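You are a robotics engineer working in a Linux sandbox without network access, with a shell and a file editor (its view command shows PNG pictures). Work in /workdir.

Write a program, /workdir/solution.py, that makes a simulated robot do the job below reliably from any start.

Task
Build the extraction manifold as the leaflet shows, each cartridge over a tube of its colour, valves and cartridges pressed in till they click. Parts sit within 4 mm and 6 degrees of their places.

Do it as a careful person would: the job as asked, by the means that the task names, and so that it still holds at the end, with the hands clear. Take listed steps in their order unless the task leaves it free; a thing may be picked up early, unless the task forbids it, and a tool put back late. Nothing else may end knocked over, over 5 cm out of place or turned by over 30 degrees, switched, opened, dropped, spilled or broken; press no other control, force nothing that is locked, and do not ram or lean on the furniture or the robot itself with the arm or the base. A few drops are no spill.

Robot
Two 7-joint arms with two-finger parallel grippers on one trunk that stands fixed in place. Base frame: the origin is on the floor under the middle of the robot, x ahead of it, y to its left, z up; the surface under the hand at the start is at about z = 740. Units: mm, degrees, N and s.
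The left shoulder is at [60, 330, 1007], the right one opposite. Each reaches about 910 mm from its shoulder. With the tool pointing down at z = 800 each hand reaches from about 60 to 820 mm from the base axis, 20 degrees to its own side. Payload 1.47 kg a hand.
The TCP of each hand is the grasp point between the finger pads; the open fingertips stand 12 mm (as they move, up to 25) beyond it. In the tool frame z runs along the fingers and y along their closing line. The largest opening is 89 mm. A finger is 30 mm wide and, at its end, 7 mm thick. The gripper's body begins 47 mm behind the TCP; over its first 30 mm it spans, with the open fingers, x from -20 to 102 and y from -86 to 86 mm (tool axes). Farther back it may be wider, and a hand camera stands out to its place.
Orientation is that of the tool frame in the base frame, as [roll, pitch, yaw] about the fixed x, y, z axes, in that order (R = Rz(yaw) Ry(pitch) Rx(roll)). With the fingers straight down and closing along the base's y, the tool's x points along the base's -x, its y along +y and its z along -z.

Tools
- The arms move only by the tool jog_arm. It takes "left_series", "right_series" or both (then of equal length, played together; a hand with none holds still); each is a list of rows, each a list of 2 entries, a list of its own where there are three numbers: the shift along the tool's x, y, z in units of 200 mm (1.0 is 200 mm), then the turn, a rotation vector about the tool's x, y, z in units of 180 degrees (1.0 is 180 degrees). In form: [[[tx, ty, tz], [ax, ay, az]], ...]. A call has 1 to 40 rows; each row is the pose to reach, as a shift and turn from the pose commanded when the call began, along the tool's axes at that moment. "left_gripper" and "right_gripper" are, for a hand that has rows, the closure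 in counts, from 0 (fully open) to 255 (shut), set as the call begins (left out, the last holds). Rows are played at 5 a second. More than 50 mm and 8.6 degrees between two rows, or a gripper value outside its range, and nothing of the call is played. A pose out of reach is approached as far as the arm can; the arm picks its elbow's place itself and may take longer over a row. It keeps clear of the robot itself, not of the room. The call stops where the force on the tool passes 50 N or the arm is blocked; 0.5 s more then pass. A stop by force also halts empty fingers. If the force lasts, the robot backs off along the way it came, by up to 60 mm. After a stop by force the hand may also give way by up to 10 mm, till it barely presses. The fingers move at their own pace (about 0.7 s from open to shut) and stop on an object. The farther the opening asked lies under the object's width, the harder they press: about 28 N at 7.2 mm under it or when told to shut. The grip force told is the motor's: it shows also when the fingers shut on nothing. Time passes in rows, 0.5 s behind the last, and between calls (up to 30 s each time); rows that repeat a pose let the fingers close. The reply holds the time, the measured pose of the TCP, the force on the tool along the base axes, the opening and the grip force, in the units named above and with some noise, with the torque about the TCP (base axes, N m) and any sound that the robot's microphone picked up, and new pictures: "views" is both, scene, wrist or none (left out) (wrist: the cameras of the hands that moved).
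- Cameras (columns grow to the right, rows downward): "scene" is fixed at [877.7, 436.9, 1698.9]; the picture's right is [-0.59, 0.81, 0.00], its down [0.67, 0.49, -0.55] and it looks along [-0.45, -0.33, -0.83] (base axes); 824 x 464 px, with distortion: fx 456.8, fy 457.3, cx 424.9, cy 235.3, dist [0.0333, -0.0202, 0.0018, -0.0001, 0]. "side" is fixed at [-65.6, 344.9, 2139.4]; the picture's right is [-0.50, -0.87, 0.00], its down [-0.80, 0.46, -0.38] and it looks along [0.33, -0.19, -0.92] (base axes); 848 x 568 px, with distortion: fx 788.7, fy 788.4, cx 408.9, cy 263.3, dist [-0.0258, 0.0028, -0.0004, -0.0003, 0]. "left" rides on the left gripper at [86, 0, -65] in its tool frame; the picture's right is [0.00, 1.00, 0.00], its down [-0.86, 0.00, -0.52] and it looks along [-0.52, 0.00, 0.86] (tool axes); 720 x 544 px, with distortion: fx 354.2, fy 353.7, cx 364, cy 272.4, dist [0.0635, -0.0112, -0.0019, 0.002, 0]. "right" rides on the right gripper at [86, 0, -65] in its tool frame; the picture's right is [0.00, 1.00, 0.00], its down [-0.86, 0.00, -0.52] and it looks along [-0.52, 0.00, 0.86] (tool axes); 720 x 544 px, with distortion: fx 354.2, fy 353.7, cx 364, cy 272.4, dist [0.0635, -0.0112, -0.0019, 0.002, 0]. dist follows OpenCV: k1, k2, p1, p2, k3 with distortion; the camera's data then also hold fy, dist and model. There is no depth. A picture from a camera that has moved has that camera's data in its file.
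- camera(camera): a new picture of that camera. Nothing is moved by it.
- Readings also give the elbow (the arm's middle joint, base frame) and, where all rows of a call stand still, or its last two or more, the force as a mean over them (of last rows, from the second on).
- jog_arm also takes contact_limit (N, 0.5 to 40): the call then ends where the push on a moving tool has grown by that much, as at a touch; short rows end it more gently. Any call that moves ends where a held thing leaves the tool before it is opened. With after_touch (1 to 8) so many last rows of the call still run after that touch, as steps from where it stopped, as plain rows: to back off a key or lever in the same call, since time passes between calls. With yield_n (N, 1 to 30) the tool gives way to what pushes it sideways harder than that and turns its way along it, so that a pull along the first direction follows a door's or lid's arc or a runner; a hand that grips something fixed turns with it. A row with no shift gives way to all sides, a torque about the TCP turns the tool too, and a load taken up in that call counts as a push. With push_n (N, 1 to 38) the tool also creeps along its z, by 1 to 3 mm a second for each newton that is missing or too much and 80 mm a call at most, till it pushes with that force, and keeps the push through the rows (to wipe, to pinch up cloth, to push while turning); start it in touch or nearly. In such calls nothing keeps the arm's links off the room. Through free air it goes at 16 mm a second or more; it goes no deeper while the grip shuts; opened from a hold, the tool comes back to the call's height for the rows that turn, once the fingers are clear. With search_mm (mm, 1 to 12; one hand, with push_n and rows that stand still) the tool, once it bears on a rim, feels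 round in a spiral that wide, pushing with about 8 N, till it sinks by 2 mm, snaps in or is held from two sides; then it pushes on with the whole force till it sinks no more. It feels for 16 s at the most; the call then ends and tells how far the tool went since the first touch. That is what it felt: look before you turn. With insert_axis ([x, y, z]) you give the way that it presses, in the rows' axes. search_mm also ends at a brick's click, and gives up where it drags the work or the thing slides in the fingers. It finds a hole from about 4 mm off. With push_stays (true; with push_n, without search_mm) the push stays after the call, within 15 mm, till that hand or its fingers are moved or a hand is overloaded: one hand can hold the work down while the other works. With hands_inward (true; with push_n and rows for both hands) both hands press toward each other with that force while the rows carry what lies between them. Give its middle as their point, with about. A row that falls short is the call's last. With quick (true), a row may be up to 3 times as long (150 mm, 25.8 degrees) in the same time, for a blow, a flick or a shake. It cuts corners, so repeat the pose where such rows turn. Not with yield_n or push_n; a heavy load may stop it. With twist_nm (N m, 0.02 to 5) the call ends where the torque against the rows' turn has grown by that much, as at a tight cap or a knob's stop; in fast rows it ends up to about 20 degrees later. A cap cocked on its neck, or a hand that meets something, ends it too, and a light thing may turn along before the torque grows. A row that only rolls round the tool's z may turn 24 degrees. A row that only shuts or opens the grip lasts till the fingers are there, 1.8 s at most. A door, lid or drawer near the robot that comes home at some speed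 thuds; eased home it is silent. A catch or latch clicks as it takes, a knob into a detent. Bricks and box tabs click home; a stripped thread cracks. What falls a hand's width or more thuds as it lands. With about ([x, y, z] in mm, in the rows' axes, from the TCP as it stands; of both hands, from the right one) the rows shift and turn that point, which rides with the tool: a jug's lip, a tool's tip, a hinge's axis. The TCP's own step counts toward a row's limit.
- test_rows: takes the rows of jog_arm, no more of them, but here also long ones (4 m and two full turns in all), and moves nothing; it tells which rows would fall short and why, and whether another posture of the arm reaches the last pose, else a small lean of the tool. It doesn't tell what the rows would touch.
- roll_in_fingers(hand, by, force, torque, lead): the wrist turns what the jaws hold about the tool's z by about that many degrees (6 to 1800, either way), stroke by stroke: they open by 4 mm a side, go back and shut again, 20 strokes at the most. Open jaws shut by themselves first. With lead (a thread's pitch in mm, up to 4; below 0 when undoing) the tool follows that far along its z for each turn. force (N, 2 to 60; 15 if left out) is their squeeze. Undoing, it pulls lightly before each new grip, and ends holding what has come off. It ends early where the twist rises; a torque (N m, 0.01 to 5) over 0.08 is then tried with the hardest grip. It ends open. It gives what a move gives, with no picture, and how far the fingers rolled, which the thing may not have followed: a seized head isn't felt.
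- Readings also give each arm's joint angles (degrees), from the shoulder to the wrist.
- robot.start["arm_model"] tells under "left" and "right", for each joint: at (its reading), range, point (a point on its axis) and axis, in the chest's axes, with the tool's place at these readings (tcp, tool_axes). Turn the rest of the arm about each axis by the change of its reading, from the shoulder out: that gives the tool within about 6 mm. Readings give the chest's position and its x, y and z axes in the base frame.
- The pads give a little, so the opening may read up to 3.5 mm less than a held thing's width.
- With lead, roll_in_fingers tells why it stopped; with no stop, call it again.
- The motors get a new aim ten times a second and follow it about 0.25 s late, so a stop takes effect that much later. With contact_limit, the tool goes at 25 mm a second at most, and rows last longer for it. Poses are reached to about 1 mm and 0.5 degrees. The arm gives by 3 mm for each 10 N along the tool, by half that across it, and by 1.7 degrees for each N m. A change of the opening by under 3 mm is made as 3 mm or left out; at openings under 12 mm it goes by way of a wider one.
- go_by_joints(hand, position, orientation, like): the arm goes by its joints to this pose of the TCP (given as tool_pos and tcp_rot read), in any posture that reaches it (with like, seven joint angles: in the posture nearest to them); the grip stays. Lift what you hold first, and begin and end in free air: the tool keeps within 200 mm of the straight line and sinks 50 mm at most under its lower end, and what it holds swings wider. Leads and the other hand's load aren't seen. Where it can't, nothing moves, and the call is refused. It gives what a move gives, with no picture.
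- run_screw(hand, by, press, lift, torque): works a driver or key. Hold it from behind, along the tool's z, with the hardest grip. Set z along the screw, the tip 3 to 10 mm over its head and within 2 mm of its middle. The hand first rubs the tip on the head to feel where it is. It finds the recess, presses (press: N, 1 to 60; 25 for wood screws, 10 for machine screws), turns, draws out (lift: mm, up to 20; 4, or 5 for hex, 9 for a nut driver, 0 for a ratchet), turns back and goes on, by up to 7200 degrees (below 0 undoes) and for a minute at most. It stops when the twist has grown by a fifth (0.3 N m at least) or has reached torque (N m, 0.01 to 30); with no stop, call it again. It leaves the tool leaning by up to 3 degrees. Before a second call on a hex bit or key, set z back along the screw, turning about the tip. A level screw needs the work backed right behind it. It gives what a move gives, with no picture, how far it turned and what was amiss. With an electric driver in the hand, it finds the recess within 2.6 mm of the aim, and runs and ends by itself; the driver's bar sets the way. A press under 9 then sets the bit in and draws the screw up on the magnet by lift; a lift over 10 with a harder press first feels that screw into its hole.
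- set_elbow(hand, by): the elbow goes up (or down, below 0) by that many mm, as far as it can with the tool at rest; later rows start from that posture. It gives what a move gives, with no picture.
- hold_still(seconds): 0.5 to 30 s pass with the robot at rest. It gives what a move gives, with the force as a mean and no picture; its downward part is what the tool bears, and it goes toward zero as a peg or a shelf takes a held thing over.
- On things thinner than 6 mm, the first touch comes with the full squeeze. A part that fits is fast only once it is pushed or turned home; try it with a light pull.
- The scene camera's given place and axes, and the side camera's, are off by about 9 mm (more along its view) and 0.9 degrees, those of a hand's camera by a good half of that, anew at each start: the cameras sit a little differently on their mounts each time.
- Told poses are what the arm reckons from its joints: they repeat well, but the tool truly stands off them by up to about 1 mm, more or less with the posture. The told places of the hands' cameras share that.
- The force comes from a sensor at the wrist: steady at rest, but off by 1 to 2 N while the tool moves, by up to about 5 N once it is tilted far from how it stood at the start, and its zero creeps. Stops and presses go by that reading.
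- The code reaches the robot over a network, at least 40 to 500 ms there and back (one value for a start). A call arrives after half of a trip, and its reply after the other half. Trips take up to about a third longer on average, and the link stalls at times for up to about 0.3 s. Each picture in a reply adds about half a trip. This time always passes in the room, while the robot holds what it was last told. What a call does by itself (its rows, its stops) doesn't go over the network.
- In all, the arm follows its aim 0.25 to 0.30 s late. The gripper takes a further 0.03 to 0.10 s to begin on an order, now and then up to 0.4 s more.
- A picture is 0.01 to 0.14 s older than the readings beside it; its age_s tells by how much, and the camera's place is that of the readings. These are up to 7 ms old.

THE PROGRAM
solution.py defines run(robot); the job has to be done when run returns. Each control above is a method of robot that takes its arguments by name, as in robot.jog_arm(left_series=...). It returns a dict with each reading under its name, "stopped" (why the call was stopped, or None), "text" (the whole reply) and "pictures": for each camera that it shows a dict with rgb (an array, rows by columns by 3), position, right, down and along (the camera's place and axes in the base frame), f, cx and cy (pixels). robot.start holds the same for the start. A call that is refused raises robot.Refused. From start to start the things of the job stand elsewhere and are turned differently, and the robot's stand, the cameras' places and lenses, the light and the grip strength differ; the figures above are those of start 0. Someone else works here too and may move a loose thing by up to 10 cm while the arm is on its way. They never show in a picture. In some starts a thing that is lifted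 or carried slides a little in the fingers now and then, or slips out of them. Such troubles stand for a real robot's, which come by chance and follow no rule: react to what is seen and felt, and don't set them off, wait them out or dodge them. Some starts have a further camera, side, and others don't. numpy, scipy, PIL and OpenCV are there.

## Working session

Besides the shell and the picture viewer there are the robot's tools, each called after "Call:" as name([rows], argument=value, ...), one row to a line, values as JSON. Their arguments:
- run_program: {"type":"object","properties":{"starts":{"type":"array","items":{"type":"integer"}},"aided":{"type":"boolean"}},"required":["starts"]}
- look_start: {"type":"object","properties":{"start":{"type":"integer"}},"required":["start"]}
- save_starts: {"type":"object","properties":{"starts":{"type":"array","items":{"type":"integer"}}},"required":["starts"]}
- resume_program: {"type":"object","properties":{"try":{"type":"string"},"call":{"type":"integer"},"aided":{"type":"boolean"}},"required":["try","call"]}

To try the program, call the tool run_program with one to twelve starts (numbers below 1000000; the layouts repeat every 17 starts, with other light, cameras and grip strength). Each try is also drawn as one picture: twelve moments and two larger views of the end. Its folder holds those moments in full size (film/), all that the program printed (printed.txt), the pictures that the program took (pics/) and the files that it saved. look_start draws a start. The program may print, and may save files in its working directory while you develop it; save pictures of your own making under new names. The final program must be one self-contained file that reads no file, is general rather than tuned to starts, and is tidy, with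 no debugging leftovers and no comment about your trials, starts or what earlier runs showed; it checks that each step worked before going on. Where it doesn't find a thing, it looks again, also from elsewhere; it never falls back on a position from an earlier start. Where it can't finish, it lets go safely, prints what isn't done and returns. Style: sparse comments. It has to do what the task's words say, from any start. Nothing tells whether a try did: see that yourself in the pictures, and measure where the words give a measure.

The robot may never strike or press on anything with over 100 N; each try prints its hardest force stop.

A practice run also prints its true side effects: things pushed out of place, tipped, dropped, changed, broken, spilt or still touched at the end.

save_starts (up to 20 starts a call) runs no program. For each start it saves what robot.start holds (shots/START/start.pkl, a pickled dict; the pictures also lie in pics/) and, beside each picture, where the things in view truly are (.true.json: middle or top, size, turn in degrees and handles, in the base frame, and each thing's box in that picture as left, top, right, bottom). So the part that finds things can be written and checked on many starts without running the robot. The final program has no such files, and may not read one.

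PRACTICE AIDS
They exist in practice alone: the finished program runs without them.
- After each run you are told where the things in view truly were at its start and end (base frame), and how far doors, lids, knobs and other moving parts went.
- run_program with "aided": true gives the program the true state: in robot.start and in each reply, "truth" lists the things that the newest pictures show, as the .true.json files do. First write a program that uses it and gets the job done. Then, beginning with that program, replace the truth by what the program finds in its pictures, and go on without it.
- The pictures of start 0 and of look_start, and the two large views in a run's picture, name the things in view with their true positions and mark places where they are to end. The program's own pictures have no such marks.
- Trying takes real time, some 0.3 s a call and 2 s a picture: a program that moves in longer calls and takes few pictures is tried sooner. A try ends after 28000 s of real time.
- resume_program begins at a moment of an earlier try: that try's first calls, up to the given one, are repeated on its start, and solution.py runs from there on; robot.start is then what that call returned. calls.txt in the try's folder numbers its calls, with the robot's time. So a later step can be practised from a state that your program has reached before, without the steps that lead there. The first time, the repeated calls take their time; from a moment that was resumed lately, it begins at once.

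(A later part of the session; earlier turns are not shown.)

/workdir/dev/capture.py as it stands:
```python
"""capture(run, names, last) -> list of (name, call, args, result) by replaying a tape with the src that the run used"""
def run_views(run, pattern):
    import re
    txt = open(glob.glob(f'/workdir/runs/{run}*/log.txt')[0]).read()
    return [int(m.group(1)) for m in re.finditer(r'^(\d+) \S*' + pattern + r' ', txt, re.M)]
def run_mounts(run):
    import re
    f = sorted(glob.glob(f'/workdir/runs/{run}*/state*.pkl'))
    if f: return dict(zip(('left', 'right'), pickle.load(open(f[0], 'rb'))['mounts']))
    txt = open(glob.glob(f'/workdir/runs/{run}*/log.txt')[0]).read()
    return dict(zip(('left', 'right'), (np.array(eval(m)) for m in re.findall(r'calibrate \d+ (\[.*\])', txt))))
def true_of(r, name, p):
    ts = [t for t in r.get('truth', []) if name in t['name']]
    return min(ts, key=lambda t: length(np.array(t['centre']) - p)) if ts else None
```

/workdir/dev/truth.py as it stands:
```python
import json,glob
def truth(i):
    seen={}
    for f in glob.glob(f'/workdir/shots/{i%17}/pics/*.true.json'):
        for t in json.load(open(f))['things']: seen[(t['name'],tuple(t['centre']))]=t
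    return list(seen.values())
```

Call:
run_program(starts=[34,35,2,37,38,39,6,41,42,43,44,45], aided=true)

```text
start 34: the program ran to its end; ended at 2260 s after 1072 calls; force stops 0; side effects: none; picture: runs/030_start34/film.png
truly, at the start (base frame, mm): manifold tank middle [531.0, 285.0, 796.0], turned -168.0 degrees; collection rack middle [472.0, 479.0, 788.0], turned -167.0 degrees; manifold lid middle [319.0, 297.0, 770.0], turned 115.0 degrees; red collection tube middle [555.0, -110.0, 787.0], turned 90.0 degrees; yellow collection tube middle [555.0, 10.0, 787.0], turned 90.0 degrees; blue collection tube middle [555.0, -190.0, 787.0], turned 90.0 degrees; red collection tube middle [555.0, -30.0, 787.0], turned 90.0 degrees; yellow collection tube middle [555.0, -150.0, 787.0], turned 90.0 degrees; blue collection tube middle [555.0, -70.0, 787.0], turned 90.0 degrees; slip valve middle [502.0, -168.0, 748.0], turned -95.0 degrees; slip valve middle [340.0, 156.0, 748.0], turned 22.0 degrees; slip valve middle [389.0, -88.0, 748.0], turned 0.0 degrees; slip valve middle [266.0, -121.0, 748.0], turned 54.0 degrees; slip valve middle [492.0, 150.0, 748.0], turned -24.0 degrees; slip valve middle [438.0, -270.0, 748.0], turned -109.0 degrees; red sorbent cartridge middle [581.0, 137.0, 749.0], turned -25.0 degrees
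truly, at the end (base frame, mm): manifold tank middle [531.0, 285.0, 796.0], turned -168.0 degrees; collection rack middle [535.0, 272.0, 799.0], turned 12.0 degrees; manifold lid middle [534.0, 270.0, 858.0], turned 12.0 degrees; red collection tube middle [575.0, 304.0, 797.0], turned 84.0 degrees; yellow collection tube middle [540.0, 249.0, 797.0], turned 45.0 degrees; blue collection tube middle [486.0, 286.0, 797.0], turned -91.0 degrees; red collection tube middle [585.0, 258.0, 797.0], turned 79.0 degrees; yellow collection tube middle [530.0, 296.0, 797.0], turned 56.0 degrees; blue collection tube middle [494.0, 240.0, 797.0], turned 81.0 degrees; slip valve middle [484.0, 287.0, 874.0], turned -169.0 degrees; slip valve middle [494.0, 240.0, 875.0], turned -168.0 degrees; slip valve middle [529.0, 297.0, 874.0], turned -171.0 degrees; slip valve middle [574.0, 306.0, 875.0], turned -168.0 degrees; slip valve middle [539.0, 250.0, 874.0], turned -168.0 degrees; slip valve middle [584.0, 259.0, 874.0], turned -170.0 degrees; red sorbent cartridge middle [575.0, 303.0, 921.0], turned -78.0 degrees
Setback: the right hand did not get hold of the valve
Not done: the valve is not home
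Not done: the valve is missing
Not done: the valve is leaning
Not done: the valve is not home
Not done: the valve is turned
Not done: the valve is turned
calls 1072 real 3287 cpu 151

start 35: the program ran to its end; ended at 1781 s after 801 calls; force stops 5, the hardest at 73 N; side effects: vac valve2 is still touched; picture: runs/030_start35/film.png
truly, at the start (base frame, mm): manifold tank middle [456.0, 174.0, 796.0], turned 176.0 degrees; collection rack middle [538.0, 355.0, 788.0], turned -50.0 degrees; manifold lid middle [354.0, 420.0, 770.0], turned -86.0 degrees; red collection tube middle [586.0, -143.0, 787.0], turned 90.0 degrees; yellow collection tube middle [586.0, -23.0, 787.0], turned 90.0 degrees; blue collection tube middle [586.0, -223.0, 787.0], turned 90.0 degrees; red collection tube middle [586.0, -63.0, 787.0], turned 90.0 degrees; yellow collection tube middle [586.0, -183.0, 787.0], turned 90.0 degrees; blue collection tube middle [586.0, -103.0, 787.0], turned 90.0 degrees; slip valve middle [659.0, 237.0, 748.0], turned -130.0 degrees; slip valve middle [291.0, -141.0, 748.0], turned 146.0 degrees; slip valve middle [433.0, 8.0, 748.0], turned 2.0 degrees; slip valve middle [314.0, -87.0, 748.0], turned 152.0 degrees; slip valve middle [376.0, -249.0, 748.0], turned -91.0 degrees; slip valve middle [324.0, -226.0, 748.0], turned -179.0 degrees; red sorbent cartridge middle [657.0, 53.0, 749.0], turned 78.0 degrees
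truly, at the end (base frame, mm): manifold tank middle [456.0, 174.0, 796.0], turned 176.0 degrees; collection rack middle [455.0, 160.0, 799.0], turned 177.0 degrees; manifold lid middle [455.0, 159.0, 858.0], turned 176.0 degrees; red collection tube middle [502.0, 181.0, 797.0], turned -170.0 degrees; yellow collection tube middle [453.0, 136.0, 797.0], turned 32.0 degrees; blue collection tube middle [410.0, 187.0, 797.0], turned -107.0 degrees; red collection tube middle [499.0, 133.0, 797.0], turned 67.0 degrees; yellow collection tube middle [456.0, 185.0, 797.0], turned 41.0 degrees; blue collection tube middle [407.0, 139.0, 797.0], turned 67.0 degrees; slip valve middle [523.0, 165.0, 870.0], turned 25.0 degrees; slip valve middle [454.0, 139.0, 875.0], turned 168.0 degrees; slip valve middle [332.0, 538.0, 1073.0], turned 120.0 degrees; slip valve middle [408.0, 142.0, 875.0], turned 176.0 degrees; slip valve middle [457.0, 188.0, 875.0], turned 176.0 degrees; slip valve middle [500.0, 136.0, 875.0], turned 174.0 degrees; red sorbent cartridge middle [657.0, 53.0, 749.0], turned 78.0 degrees
Setback: there is no room for the valve
Setback: the left hand fell short of its aim
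Setback: the left hand fell short of its aim
Setback: the left hand fell short of its aim
Setback: the left hand fell short of its aim
Setback: the left hand fell short of its aim
Setback: there is no room for the valve
Setback: there is no room for the valve
Setback: there is no room for the valve
Setback: there is no room for the valve
", line 1786, in persist
    print("Setback:", setback)
    ~~~~~^^^^^^^^^^^^^^^^^^^^^
  File "solution.py", line 1889, in print
    if SETBACKS[0] >= OPT.get('stop', 99): raise RuntimeError('dev stop')
                                           ^^^^^^^^^^^^^^^^^^^^^^^^^^^^^^
RuntimeError: dev stop

calls 801 real 2799 cpu 204

start 2: the program ran to its end; ended at 2038 s after 1039 calls; force stops 2, the hardest at 50 N; side effects: none; picture: runs/030_start2/film.png
truly, at the start (base frame, mm): manifold tank middle [540.0, 250.0, 796.0], turned 93.0 degrees; collection rack middle [544.0, 433.0, 788.0], turned 174.0 degrees; manifold lid middle [316.0, 296.0, 770.0], turned 169.0 degrees; red collection tube middle [535.0, -52.0, 787.0], turned 90.0 degrees; yellow collection tube middle [535.0, 68.0, 787.0], turned 90.0 degrees; blue collection tube middle [536.0, -132.0, 787.0], turned 90.0 degrees; red collection tube middle [535.0, 28.0, 787.0], turned 90.0 degrees; yellow collection tube middle [536.0, -92.0, 787.0], turned 90.0 degrees; blue collection tube middle [535.0, -12.0, 787.0], turned 90.0 degrees; slip valve middle [260.0, 94.0, 748.0], turned 87.0 degrees; slip valve middle [260.0, -68.0, 745.0], turned 123.0 degrees; slip valve middle [459.0, -247.0, 748.0], turned -146.0 degrees; slip valve middle [653.0, -147.0, 745.0], turned -98.0 degrees; slip valve middle [613.0, -40.0, 748.0], turned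 -58.0 degrees; slip valve middle [352.0, -224.0, 745.0], turned 21.0 degrees; red sorbent cartridge middle [605.0, -224.0, 749.0], turned -103.0 degrees
truly, at the end (base frame, mm): manifold tank middle [540.0, 250.0, 796.0], turned 93.0 degrees; collection rack middle [525.0, 250.0, 799.0], turned 94.0 degrees; manifold lid middle [526.0, 249.0, 857.0], turned 93.0 degrees; red collection tube middle [552.0, 206.0, 797.0], turned 103.0 degrees; yellow collection tube middle [501.0, 249.0, 797.0], turned 135.0 degrees; blue collection tube middle [546.0, 297.0, 797.0], turned 138.0 degrees; red collection tube middle [504.0, 203.0, 797.0], turned 97.0 degrees; yellow collection tube middle [549.0, 253.0, 797.0], turned 139.0 degrees; blue collection tube middle [498.0, 295.0, 797.0], turned 130.0 degrees; slip valve middle [553.0, 251.0, 874.0], turned 93.0 degrees; slip valve middle [551.0, 297.0, 875.0], turned 93.0 degrees; slip valve middle [508.0, 202.0, 874.0], turned 93.0 degrees; slip valve middle [503.0, 294.0, 874.0], turned 93.0 degrees; slip valve middle [556.0, 205.0, 874.0], turned 93.0 degrees; slip valve middle [505.0, 248.0, 874.0], turned 94.0 degrees; red sorbent cartridge middle [504.0, 202.0, 921.0], turned 3.0 degrees
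Setback: the valve slipped out of the left hand
Setback: the right hand does not hold the valve as it should
Not done: the valve is missing
calls 1039 real 3018 cpu 158

start 37: the program ran to its end; ended at 2062 s after 942 calls; force stops 1, the hardest at 50 N; side effects: none; picture: runs/030_start37/film.png
truly, at the start (base frame, mm): manifold tank middle [390.0, 263.0, 796.0], turned 16.0 degrees; collection rack middle [662.0, 440.0, 788.0], turned 31.0 degrees; manifold lid middle [380.0, 510.0, 770.0], turned 131.0 degrees; red collection tube middle [595.0, -133.0, 787.0], turned 86.0 degrees; yellow collection tube middle [604.0, -14.0, 787.0], turned 86.0 degrees; blue collection tube middle [589.0, -213.0, 787.0], turned 86.0 degrees; red collection tube middle [601.0, -54.0, 787.0], turned 86.0 degrees; yellow collection tube middle [592.0, -173.0, 787.0], turned 86.0 degrees; blue collection tube middle [598.0, -94.0, 787.0], turned 86.0 degrees; slip valve middle [535.0, 245.0, 748.0], turned -64.0 degrees; slip valve middle [622.0, 150.0, 748.0], turned -34.0 degrees; slip valve middle [319.0, -191.0, 748.0], turned 70.0 degrees; slip valve middle [415.0, -267.0, 745.0], turned 91.0 degrees; slip valve middle [472.0, 97.0, 748.0], turned 76.0 degrees; slip valve middle [300.0, -83.0, 745.0], turned 162.0 degrees; red sorbent cartridge middle [640.0, 237.0, 749.0], turned 142.0 degrees
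truly, at the end (base frame, mm): manifold tank middle [390.0, 263.0, 796.0], turned 16.0 degrees; collection rack middle [387.0, 277.0, 799.0], turned 16.0 degrees; manifold lid middle [387.0, 277.0, 858.0], turned 16.0 degrees; red collection tube middle [349.0, 242.0, 797.0], turned 22.0 degrees; yellow collection tube middle [381.0, 300.0, 797.0], turned 48.0 degrees; blue collection tube middle [438.0, 266.0, 797.0], turned 88.0 degrees; red collection tube middle [336.0, 287.0, 797.0], turned 77.0 degrees; yellow collection tube middle [394.0, 254.0, 797.0], turned 60.0 degrees; blue collection tube middle [424.0, 313.0, 797.0], turned 80.0 degrees; slip valve middle [351.0, 237.0, 874.0], turned 15.0 degrees; slip valve middle [381.0, 296.0, 874.0], turned 16.0 degrees; slip valve middle [439.0, 263.0, 875.0], turned 16.0 degrees; slip valve middle [395.0, 250.0, 875.0], turned 17.0 degrees; slip valve middle [337.0, 283.0, 874.0], turned 16.0 degrees; slip valve middle [426.0, 309.0, 874.0], turned 16.0 degrees; red sorbent cartridge middle [336.0, 287.0, 921.0], turned -59.0 degrees
Setback: the left hand did not get hold of the lid
Not done: the valve is missing
calls 942 real 2842 cpu 147

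start 38: the program ran to its end; ended at 1855 s after 918 calls; force stops 0; side effects: none; picture: runs/030_start38/film.png
truly, at the start (base frame, mm): manifold tank middle [361.0, 240.0, 796.0], turned 0.0 degrees; collection rack middle [700.0, 494.0, 788.0], turned -47.0 degrees; manifold lid middle [421.0, 490.0, 770.0], turned -123.0 degrees; red collection tube middle [586.0, -34.0, 787.0], turned 89.0 degrees; yellow collection tube middle [589.0, 86.0, 787.0], turned 89.0 degrees; blue collection tube middle [584.0, -114.0, 787.0], turned 89.0 degrees; red collection tube middle [588.0, 46.0, 787.0], turned 89.0 degrees; yellow collection tube middle [585.0, -74.0, 787.0], turned 89.0 degrees; blue collection tube middle [587.0, 6.0, 787.0], turned 89.0 degrees; slip valve middle [367.0, 125.0, 748.0], turned 39.0 degrees; slip valve middle [526.0, 270.0, 748.0], turned -65.0 degrees; slip valve middle [430.0, -40.0, 748.0], turned 171.0 degrees; slip valve middle [288.0, 101.0, 748.0], turned 18.0 degrees; slip valve middle [430.0, -206.0, 748.0], turned -74.0 degrees; slip valve middle [293.0, -87.0, 748.0], turned 100.0 degrees; red sorbent cartridge middle [505.0, 345.0, 749.0], turned -164.0 degrees
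truly, at the end (base frame, mm): manifold tank middle [361.0, 240.0, 796.0], turned 0.0 degrees; collection rack middle [362.0, 255.0, 799.0], turned -180.0 degrees; manifold lid middle [362.0, 254.0, 858.0], turned -180.0 degrees; red collection tube middle [317.0, 230.0, 797.0], turned 64.0 degrees; yellow collection tube middle [362.0, 279.0, 797.0], turned 24.0 degrees; blue collection tube middle [408.0, 231.0, 797.0], turned 69.0 degrees; red collection tube middle [316.0, 278.0, 797.0], turned 57.0 degrees; yellow collection tube middle [362.0, 230.0, 797.0], turned 37.0 degrees; blue collection tube middle [407.0, 279.0, 797.0], turned 61.0 degrees; slip valve middle [362.0, 226.0, 874.0], turned 0.0 degrees; slip valve middle [408.0, 274.0, 874.0], turned 0.0 degrees; slip valve middle [408.0, 226.0, 874.0], turned 0.0 degrees; slip valve middle [316.0, 274.0, 874.0], turned 0.0 degrees; slip valve middle [316.0, 226.0, 875.0], turned 0.0 degrees; slip valve middle [362.0, 274.0, 874.0], turned 0.0 degrees; red sorbent cartridge middle [316.0, 229.0, 921.0], turned -75.0 degrees
Not done: the valve is not home
Not done: the valve is turned
calls 918 real 2587 cpu 133

start 39: the program ran to its end; ended at 890 s after 330 calls; force stops 0; side effects: none; picture: runs/030_start39/film.png
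truly, at the start (base frame, mm): manifold tank middle [487.0, 300.0, 796.0], turned -104.0 degrees; collection rack middle [643.0, 509.0, 788.0], turned 105.0 degrees; manifold lid middle [466.0, 552.0, 770.0], turned 100.0 degrees; red collection tube middle [697.0, -13.0, 787.0], turned 97.0 degrees; yellow collection tube middle [682.0, 106.0, 787.0], turned 97.0 degrees; blue collection tube middle [706.0, -93.0, 787.0], turned 97.0 degrees; red collection tube middle [687.0, 66.0, 787.0], turned 97.0 degrees; yellow collection tube middle [701.0, -53.0, 787.0], turned 97.0 degrees; blue collection tube middle [692.0, 27.0, 787.0], turned 97.0 degrees; slip valve middle [719.0, 354.0, 748.0], turned -162.0 degrees; slip valve middle [351.0, -87.0, 745.0], turned 61.0 degrees; slip valve middle [683.0, 203.0, 745.0], turned 125.0 degrees; slip valve middle [440.0, 169.0, 745.0], turned -18.0 degrees; slip valve middle [477.0, -101.0, 746.0], turned 6.0 degrees; slip valve middle [479.0, 40.0, 748.0], turned 165.0 degrees; red sorbent cartridge middle [606.0, 109.0, 749.0], turned 85.0 degrees
truly, at the end (base frame, mm): manifold tank middle [487.0, 300.0, 796.0], turned -104.0 degrees; collection rack middle [503.0, 297.0, 799.0], turned 76.0 degrees; manifold lid middle [466.0, 552.0, 770.0], turned 100.0 degrees; red collection tube middle [491.0, 348.0, 797.0], turned 112.0 degrees; yellow collection tube middle [527.0, 291.0, 797.0], turned 101.0 degrees; blue collection tube middle [705.0, -92.0, 787.0], turned 97.0 degrees; red collection tube middle [538.0, 336.0, 797.0], turned 108.0 degrees; yellow collection tube middle [480.0, 303.0, 797.0], turned 118.0 degrees; blue collection tube middle [515.0, 246.0, 797.0], turned 79.0 degrees; slip valve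 middle [719.0, 354.0, 748.0], turned -162.0 degrees; slip valve middle [351.0, -87.0, 745.0], turned 61.0 degrees; slip valve middle [683.0, 203.0, 745.0], turned 125.0 degrees; slip valve middle [440.0, 169.0, 745.0], turned -18.0 degrees; slip valve middle [477.0, -101.0, 746.0], turned 6.0 degrees; slip valve middle [479.0, 40.0, 748.0], turned 165.0 degrees; red sorbent cartridge middle [606.0, 109.0, 749.0], turned 85.0 degrees
Setback: the rack slipped out of the left hand
Setback: no blue tube is to be had
Setback: no blue tube is to be had
Setback: no blue tube is to be had
Setback: no blue tube is to be had
Setback: no blue tube is to be had
Setback: no blue tube is to be had
Not done: the blue tube is not put in
Not done: the lid is not put in
Not done: the valve is not put in
 print(f"Not done: the {step} is {flaw}")
    ~~~~~^^^^^^^^^^^^^^^^^^^^^^^^^^^^^^^^^^^
  File "solution.py", line 1889, in print
    if SETBACKS[0] >= OPT.get('stop', 99): raise RuntimeError('dev stop')
                                           ^^^^^^^^^^^^^^^^^^^^^^^^^^^^^^
RuntimeError: dev stop

calls 330 real 1116 cpu 161

start 6: the program ran to its end; ended at 852 s after 304 calls; force stops 0; side effects: none; picture: runs/030_start6/film.png
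truly, at the start (base frame, mm): manifold tank middle [473.0, 214.0, 796.0], turned 89.0 degrees; collection rack middle [643.0, 420.0, 788.0], turned -155.0 degrees; manifold lid middle [442.0, 441.0, 770.0], turned 159.0 degrees; red collection tube middle [670.0, -93.0, 787.0], turned 96.0 degrees; yellow collection tube middle [657.0, 26.0, 787.0], turned 96.0 degrees; blue collection tube middle [679.0, -173.0, 787.0], turned 96.0 degrees; red collection tube middle [661.0, -14.0, 787.0], turned 96.0 degrees; yellow collection tube middle [674.0, -133.0, 787.0], turned 96.0 degrees; blue collection tube middle [665.0, -54.0, 787.0], turned 96.0 degrees; slip valve middle [337.0, 275.0, 748.0], turned -43.0 degrees; slip valve middle [685.0, -290.0, 748.0], turned -64.0 degrees; slip valve middle [349.0, 209.0, 748.0], turned 43.0 degrees; slip valve middle [362.0, -190.0, 748.0], turned 139.0 degrees; slip valve middle [356.0, -137.0, 745.0], turned 113.0 degrees; slip valve middle [587.0, -260.0, 745.0], turned 1.0 degrees; red sorbent cartridge middle [709.0, 262.0, 749.0], turned 79.0 degrees
truly, at the end (base frame, mm): manifold tank middle [473.0, 214.0, 796.0], turned 89.0 degrees; collection rack middle [458.0, 214.0, 799.0], turned -90.0 degrees; manifold lid middle [442.0, 441.0, 770.0], turned 159.0 degrees; red collection tube middle [482.0, 168.0, 797.0], turned 101.0 degrees; yellow collection tube middle [434.0, 213.0, 797.0], turned 123.0 degrees; blue collection tube middle [678.0, -172.0, 787.0], turned 96.0 degrees; red collection tube middle [434.0, 168.0, 797.0], turned 6.0 degrees; yellow collection tube middle [482.0, 214.0, 797.0], turned 133.0 degrees; blue collection tube middle [435.0, 260.0, 797.0], turned -81.0 degrees; slip valve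 middle [337.0, 275.0, 748.0], turned -43.0 degrees; slip valve middle [685.0, -290.0, 748.0], turned -64.0 degrees; slip valve middle [349.0, 209.0, 748.0], turned 43.0 degrees; slip valve middle [362.0, -190.0, 748.0], turned 139.0 degrees; slip valve middle [356.0, -137.0, 745.0], turned 113.0 degrees; slip valve middle [587.0, -260.0, 745.0], turned 1.0 degrees; red sorbent cartridge middle [709.0, 262.0, 749.0], turned 79.0 degrees
Setback: no yellow tube is to be had
Setback: no blue tube is to be had
Setback: no blue tube is to be had
Setback: no blue tube is to be had
Setback: no blue tube is to be had
Setback: no blue tube is to be had
Setback: no blue tube is to be had
Not done: the blue tube is not put in
Not done: the lid is not put in
Not done: the valve is not put in
 print(f"Not done: the {step} is {flaw}")
    ~~~~~^^^^^^^^^^^^^^^^^^^^^^^^^^^^^^^^^^^
  File "solution.py", line 1889, in print
    if SETBACKS[0] >= OPT.get('stop', 99): raise RuntimeError('dev stop')
                                           ^^^^^^^^^^^^^^^^^^^^^^^^^^^^^^
RuntimeError: dev stop

calls 304 real 1093 cpu 168

start 41: the program ran to its end; ended at 814 s after 282 calls; force stops 0; side effects: none; picture: runs/030_start41/film.png
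truly, at the start (base frame, mm): manifold tank middle [559.0, 178.0, 796.0], turned 159.0 degrees; collection rack middle [694.0, 443.0, 788.0], turned 87.0 degrees; manifold lid middle [476.0, 469.0, 770.0], turned 35.0 degrees; red collection tube middle [640.0, -105.0, 787.0], turned 94.0 degrees; yellow collection tube middle [631.0, 15.0, 787.0], turned 94.0 degrees; blue collection tube middle [646.0, -184.0, 787.0], turned 94.0 degrees; red collection tube middle [634.0, -25.0, 787.0], turned 94.0 degrees; yellow collection tube middle [643.0, -144.0, 787.0], turned 94.0 degrees; blue collection tube middle [637.0, -65.0, 787.0], turned 94.0 degrees; slip valve middle [464.0, 312.0, 748.0], turned -29.0 degrees; slip valve middle [754.0, 70.0, 748.0], turned 79.0 degrees; slip valve middle [486.0, 21.0, 748.0], turned 133.0 degrees; slip valve middle [417.0, 231.0, 748.0], turned 132.0 degrees; slip valve middle [478.0, -152.0, 745.0], turned 168.0 degrees; slip valve middle [367.0, -211.0, 748.0], turned -4.0 degrees; red sorbent cartridge middle [433.0, -286.0, 749.0], turned 3.0 degrees
truly, at the end (base frame, mm): manifold tank middle [559.0, 178.0, 796.0], turned 159.0 degrees; collection rack middle [553.0, 164.0, 799.0], turned 160.0 degrees; manifold lid middle [476.0, 469.0, 770.0], turned 35.0 degrees; red collection tube middle [604.0, 170.0, 797.0], turned 171.0 degrees; yellow collection tube middle [544.0, 141.0, 797.0], turned 14.0 degrees; blue collection tube middle [646.0, -184.0, 787.0], turned 94.0 degrees; red collection tube middle [588.0, 125.0, 797.0], turned 47.0 degrees; yellow collection tube middle [561.0, 186.0, 797.0], turned -156.0 degrees; blue collection tube middle [502.0, 157.0, 797.0], turned -11.0 degrees; slip valve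 middle [464.0, 312.0, 748.0], turned -29.0 degrees; slip valve middle [754.0, 70.0, 748.0], turned 79.0 degrees; slip valve middle [486.0, 21.0, 748.0], turned 133.0 degrees; slip valve middle [417.0, 231.0, 748.0], turned 132.0 degrees; slip valve middle [478.0, -152.0, 745.0], turned 168.0 degrees; slip valve middle [367.0, -211.0, 748.0], turned -4.0 degrees; red sorbent cartridge middle [433.0, -286.0, 749.0], turned 3.0 degrees
Setback: no blue tube is to be had
Setback: no blue tube is to be had
Setback: no blue tube is to be had
Setback: no blue tube is to be had
Setback: no blue tube is to be had
Setback: no blue tube is to be had
Not done: the blue tube is not put in
Not done: the lid is not put in
Not done: the valve is not put in
Not done: the valve is not put in
 print(f"Not done: the {step} is {flaw}")
    ~~~~~^^^^^^^^^^^^^^^^^^^^^^^^^^^^^^^^^^^
  File "solution.py", line 1889, in print
    if SETBACKS[0] >= OPT.get('stop', 99): raise RuntimeError('dev stop')
                                           ^^^^^^^^^^^^^^^^^^^^^^^^^^^^^^
RuntimeError: dev stop

calls 282 real 1004 cpu 152

start 42: the program ran to its end; ended at 722 s after 276 calls; force stops 0; side effects: none; picture: runs/030_start42/film.png
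truly, at the start (base frame, mm): manifold tank middle [504.0, 180.0, 796.0], turned 59.0 degrees; collection rack middle [690.0, 405.0, 788.0], turned -177.0 degrees; manifold lid middle [466.0, 417.0, 770.0], turned 72.0 degrees; red collection tube middle [649.0, -153.0, 787.0], turned 92.0 degrees; yellow collection tube middle [645.0, -33.0, 787.0], turned 92.0 degrees; blue collection tube middle [652.0, -233.0, 787.0], turned 92.0 degrees; red collection tube middle [646.0, -73.0, 787.0], turned 92.0 degrees; yellow collection tube middle [650.0, -193.0, 787.0], turned 92.0 degrees; blue collection tube middle [648.0, -113.0, 787.0], turned 92.0 degrees; slip valve middle [357.0, 31.0, 745.0], turned 80.0 degrees; slip valve middle [479.0, 6.0, 748.0], turned -170.0 degrees; slip valve middle [429.0, 33.0, 745.0], turned -16.0 degrees; slip valve middle [391.0, -159.0, 745.0], turned 179.0 degrees; slip valve middle [365.0, 105.0, 748.0], turned 22.0 degrees; slip valve middle [528.0, -324.0, 748.0], turned -113.0 degrees; red sorbent cartridge middle [436.0, -360.0, 749.0], turned 138.0 degrees
truly, at the end (base frame, mm): manifold tank middle [504.0, 180.0, 796.0], turned 59.0 degrees; collection rack middle [491.0, 187.0, 799.0], turned 59.0 degrees; manifold lid middle [466.0, 417.0, 770.0], turned 72.0 degrees; red collection tube middle [488.0, 135.0, 797.0], turned 70.0 degrees; yellow collection tube middle [471.0, 200.0, 797.0], turned 101.0 degrees; blue collection tube middle [652.0, -233.0, 787.0], turned 92.0 degrees; red collection tube middle [447.0, 160.0, 797.0], turned 96.0 degrees; yellow collection tube middle [651.0, -193.0, 787.0], turned 92.0 degrees; blue collection tube middle [495.0, 239.0, 797.0], turned -111.0 degrees; slip valve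 middle [357.0, 31.0, 745.0], turned 80.0 degrees; slip valve middle [479.0, 6.0, 748.0], turned -170.0 degrees; slip valve middle [429.0, 33.0, 745.0], turned -16.0 degrees; slip valve middle [391.0, -159.0, 745.0], turned 179.0 degrees; slip valve middle [365.0, 105.0, 748.0], turned 22.0 degrees; slip valve middle [528.0, -324.0, 748.0], turned -113.0 degrees; red sorbent cartridge middle [436.0, -360.0, 749.0], turned 138.0 degrees
Setback: no yellow tube is to be had
Setback: no yellow tube is to be had
Setback: no yellow tube is to be had
Setback: no yellow tube is to be had
Setback: the leaflet is not to be seen
Setback: no yellow tube is to be had
Not done: the yellow tube is not put in
Not done: the blue tube is not put in
Not done: the lid is not put in
Not done: the valve is not put in
 print(f"Not done: the {step} is {flaw}")
    ~~~~~^^^^^^^^^^^^^^^^^^^^^^^^^^^^^^^^^^^
  File "solution.py", line 1889, in print
    if SETBACKS[0] >= OPT.get('stop', 99): raise RuntimeError('dev stop')
                                           ^^^^^^^^^^^^^^^^^^^^^^^^^^^^^^
RuntimeError: dev stop

calls 276 real 929 cpu 138

start 43: the program ran to its end; ended at 2449 s after 1140 calls; force stops 1, the hardest at 50 N; side effects: none; picture: runs/030_start43/film.png
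truly, at the start (base frame, mm): manifold tank middle [371.0, 257.0, 796.0], turned -169.0 degrees; collection rack middle [557.0, 351.0, 788.0], turned -78.0 degrees; manifold lid middle [452.0, 573.0, 770.0], turned 113.0 degrees; red collection tube middle [555.0, -60.0, 787.0], turned 90.0 degrees; yellow collection tube middle [555.0, 60.0, 787.0], turned 90.0 degrees; blue collection tube middle [555.0, -140.0, 787.0], turned 90.0 degrees; red collection tube middle [555.0, 20.0, 787.0], turned 90.0 degrees; yellow collection tube middle [555.0, -100.0, 787.0], turned 90.0 degrees; blue collection tube middle [555.0, -20.0, 787.0], turned 90.0 degrees; slip valve middle [579.0, 180.0, 745.0], turned 43.0 degrees; slip valve middle [251.0, -95.0, 745.0], turned 23.0 degrees; slip valve middle [677.0, 42.0, 748.0], turned -80.0 degrees; slip valve middle [289.0, -246.0, 748.0], turned 95.0 degrees; slip valve middle [391.0, -105.0, 745.0], turned -84.0 degrees; slip valve middle [258.0, -159.0, 745.0], turned 149.0 degrees; red sorbent cartridge middle [661.0, -12.0, 749.0], turned 40.0 degrees
truly, at the end (base frame, mm): manifold tank middle [371.0, 257.0, 796.0], turned -169.0 degrees; collection rack middle [372.0, 244.0, 799.0], turned -169.0 degrees; manifold lid middle [374.0, 243.0, 858.0], turned 11.0 degrees; red collection tube middle [412.0, 277.0, 797.0], turned 80.0 degrees; yellow collection tube middle [376.0, 221.0, 797.0], turned 40.0 degrees; blue collection tube middle [323.0, 259.0, 797.0], turned 86.0 degrees; red collection tube middle [422.0, 230.0, 797.0], turned 74.0 degrees; yellow collection tube middle [367.0, 268.0, 797.0], turned 53.0 degrees; blue collection tube middle [332.0, 211.0, 797.0], turned 77.0 degrees; slip valve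 middle [414.0, 279.0, 874.0], turned -169.0 degrees; slip valve middle [378.0, 223.0, 874.0], turned -169.0 degrees; slip valve middle [369.0, 270.0, 874.0], turned -168.0 degrees; slip valve middle [423.0, 232.0, 874.0], turned -169.0 degrees; slip valve middle [324.0, 261.0, 875.0], turned -169.0 degrees; slip valve middle [333.0, 214.0, 874.0], turned -167.0 degrees; red sorbent cartridge middle [424.0, 229.0, 921.0], turned -78.0 degrees
Setback: the left hand did not get hold of the valve
Setback: the right hand does not hold the yellow cartridge as it should
Setback: the right hand does not hold the yellow cartridge as it should
Setback: the right hand fell short of its aim
Setback: the right hand fell short of its aim
Setback: the right hand fell short of its aim
Setback: the right hand fell short of its aim
Setback: the right hand fell short of its aim
Setback: the right hand fell short of its aim
Not done: the blue cartridge is not put in
 print(f"Not done: the {step} is {flaw}")
    ~~~~~^^^^^^^^^^^^^^^^^^^^^^^^^^^^^^^^^^^
  File "solution.py", line 1889, in print
    if SETBACKS[0] >= OPT.get('stop', 99): raise RuntimeError('dev stop')
                                           ^^^^^^^^^^^^^^^^^^^^^^^^^^^^^^
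RuntimeError: dev stop

calls 1140 real 3192 cpu 238

start 44: the program ran to its end; ended at 1902 s after 957 calls; force stops 0; side effects: none; picture: runs/030_start44/film.png
truly, at the start (base frame, mm): manifold tank middle [556.0, 219.0, 796.0], turned -49.0 degrees; collection rack middle [552.0, 473.0, 788.0], turned 124.0 degrees; manifold lid middle [375.0, 466.0, 770.0], turned -95.0 degrees; red collection tube middle [605.0, -60.0, 787.0], turned 90.0 degrees; yellow collection tube middle [605.0, 60.0, 787.0], turned 90.0 degrees; blue collection tube middle [605.0, -140.0, 787.0], turned 90.0 degrees; red collection tube middle [605.0, 20.0, 787.0], turned 90.0 degrees; yellow collection tube middle [605.0, -100.0, 787.0], turned 90.0 degrees; blue collection tube middle [605.0, -20.0, 787.0], turned 90.0 degrees; slip valve middle [670.0, -22.0, 745.0], turned 148.0 degrees; slip valve middle [325.0, 100.0, 745.0], turned 23.0 degrees; slip valve middle [549.0, -48.0, 748.0], turned -72.0 degrees; slip valve middle [652.0, -244.0, 748.0], turned -103.0 degrees; slip valve middle [385.0, 215.0, 745.0], turned 105.0 degrees; slip valve middle [446.0, -215.0, 745.0], turned 26.0 degrees; red sorbent cartridge middle [291.0, -59.0, 748.0], turned -124.0 degrees
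truly, at the end (base frame, mm): manifold tank middle [556.0, 219.0, 796.0], turned -49.0 degrees; collection rack middle [568.0, 227.0, 799.0], turned 131.0 degrees; manifold lid middle [567.0, 228.0, 858.0], turned -49.0 degrees; red collection tube middle [519.0, 246.0, 797.0], turned 137.0 degrees; yellow collection tube middle [586.0, 243.0, 797.0], turned 158.0 degrees; blue collection tube middle [580.0, 177.0, 797.0], turned 52.0 degrees; red collection tube middle [556.0, 278.0, 797.0], turned 131.0 degrees; yellow collection tube middle [550.0, 211.0, 797.0], turned 170.0 degrees; blue collection tube middle [616.0, 209.0, 797.0], turned 134.0 degrees; slip valve middle [517.0, 244.0, 875.0], turned -45.0 degrees; slip valve middle [547.0, 210.0, 874.0], turned -48.0 degrees; slip valve middle [577.0, 175.0, 874.0], turned -50.0 degrees; slip valve middle [552.0, 276.0, 874.0], turned -50.0 degrees; slip valve middle [613.0, 207.0, 875.0], turned -49.0 degrees; slip valve middle [583.0, 241.0, 874.0], turned -48.0 degrees; red sorbent cartridge middle [555.0, 278.0, 921.0], turned 55.0 degrees
Not done: the valve is not home
Not done: the valve is turned
Not done: the valve is not home
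calls 957 real 2749 cpu 126

start 45: the program ran to its end; ended at 884 s after 355 calls; force stops 0; side effects: none; picture: runs/030_start45/film.png
truly, at the start (base frame, mm): manifold tank middle [550.0, 289.0, 796.0], turned -91.0 degrees; collection rack middle [555.0, 528.0, 788.0], turned 113.0 degrees; manifold lid middle [354.0, 533.0, 770.0], turned -42.0 degrees; red collection tube middle [586.0, 40.0, 787.0], turned 91.0 degrees; yellow collection tube middle [585.0, 160.0, 787.0], turned 91.0 degrees; blue collection tube middle [587.0, -40.0, 787.0], turned 91.0 degrees; red collection tube middle [585.0, 120.0, 787.0], turned 91.0 degrees; yellow collection tube middle [586.0, 0.0, 787.0], turned 91.0 degrees; blue collection tube middle [586.0, 80.0, 787.0], turned 91.0 degrees; slip valve middle [385.0, 3.0, 748.0], turned 135.0 degrees; slip valve middle [380.0, 367.0, 748.0], turned -69.0 degrees; slip valve middle [258.0, -71.0, 745.0], turned 97.0 degrees; slip valve middle [409.0, 187.0, 748.0], turned 89.0 degrees; slip valve middle [306.0, 208.0, 745.0], turned 28.0 degrees; slip valve middle [537.0, -172.0, 748.0], turned 125.0 degrees; red sorbent cartridge middle [399.0, 272.0, 749.0], turned -107.0 degrees
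truly, at the end (base frame, mm): manifold tank middle [550.0, 289.0, 796.0], turned -91.0 degrees; collection rack middle [565.0, 289.0, 799.0], turned 90.0 degrees; manifold lid middle [565.0, 289.0, 858.0], turned -91.0 degrees; red collection tube middle [541.0, 335.0, 797.0], turned 119.0 degrees; yellow collection tube middle [589.0, 290.0, 797.0], turned 108.0 degrees; red collection tube middle [589.0, 335.0, 797.0], turned 112.0 degrees; yellow collection tube middle [541.0, 289.0, 797.0], turned 123.0 degrees; blue collection tube middle [588.0, 243.0, 797.0], turned 115.0 degrees; slip valve middle [385.0, 3.0, 748.0], turned 135.0 degrees; slip valve middle [380.0, 367.0, 748.0], turned -69.0 degrees; slip valve middle [258.0, -71.0, 745.0], turned 97.0 degrees; slip valve middle [409.0, 187.0, 748.0], turned 89.0 degrees; slip valve middle [306.0, 208.0, 745.0], turned 28.0 degrees; slip valve middle [337.0, 108.0, 770.0], turned 51.0 degrees; red sorbent cartridge middle [399.0, 272.0, 749.0], turned -107.0 degrees; yellow sorbent cartridge middle [232.0, 83.0, 748.0], turned 129.0 degrees
Setback: the right hand did not get hold of the valve
Setback: the tank is out of reach
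Setback: the tank is out of reach
Setback: the tank is out of reach
Setback: the tank is out of reach
Setback: the tank is out of reach
Not done: the valve is not put in
Not done: the valve is not put in
Not done: the valve is not put in
Not done: the valve is not put in
 print(f"Not done: the {step} is {flaw}")
    ~~~~~^^^^^^^^^^^^^^^^^^^^^^^^^^^^^^^^^^^
  File "solution.py", line 1889, in print
    if SETBACKS[0] >= OPT.get('stop', 99): raise RuntimeError('dev stop')
                                           ^^^^^^^^^^^^^^^^^^^^^^^^^^^^^^
RuntimeError: dev stop

calls 355 real 1261 cpu 122
```

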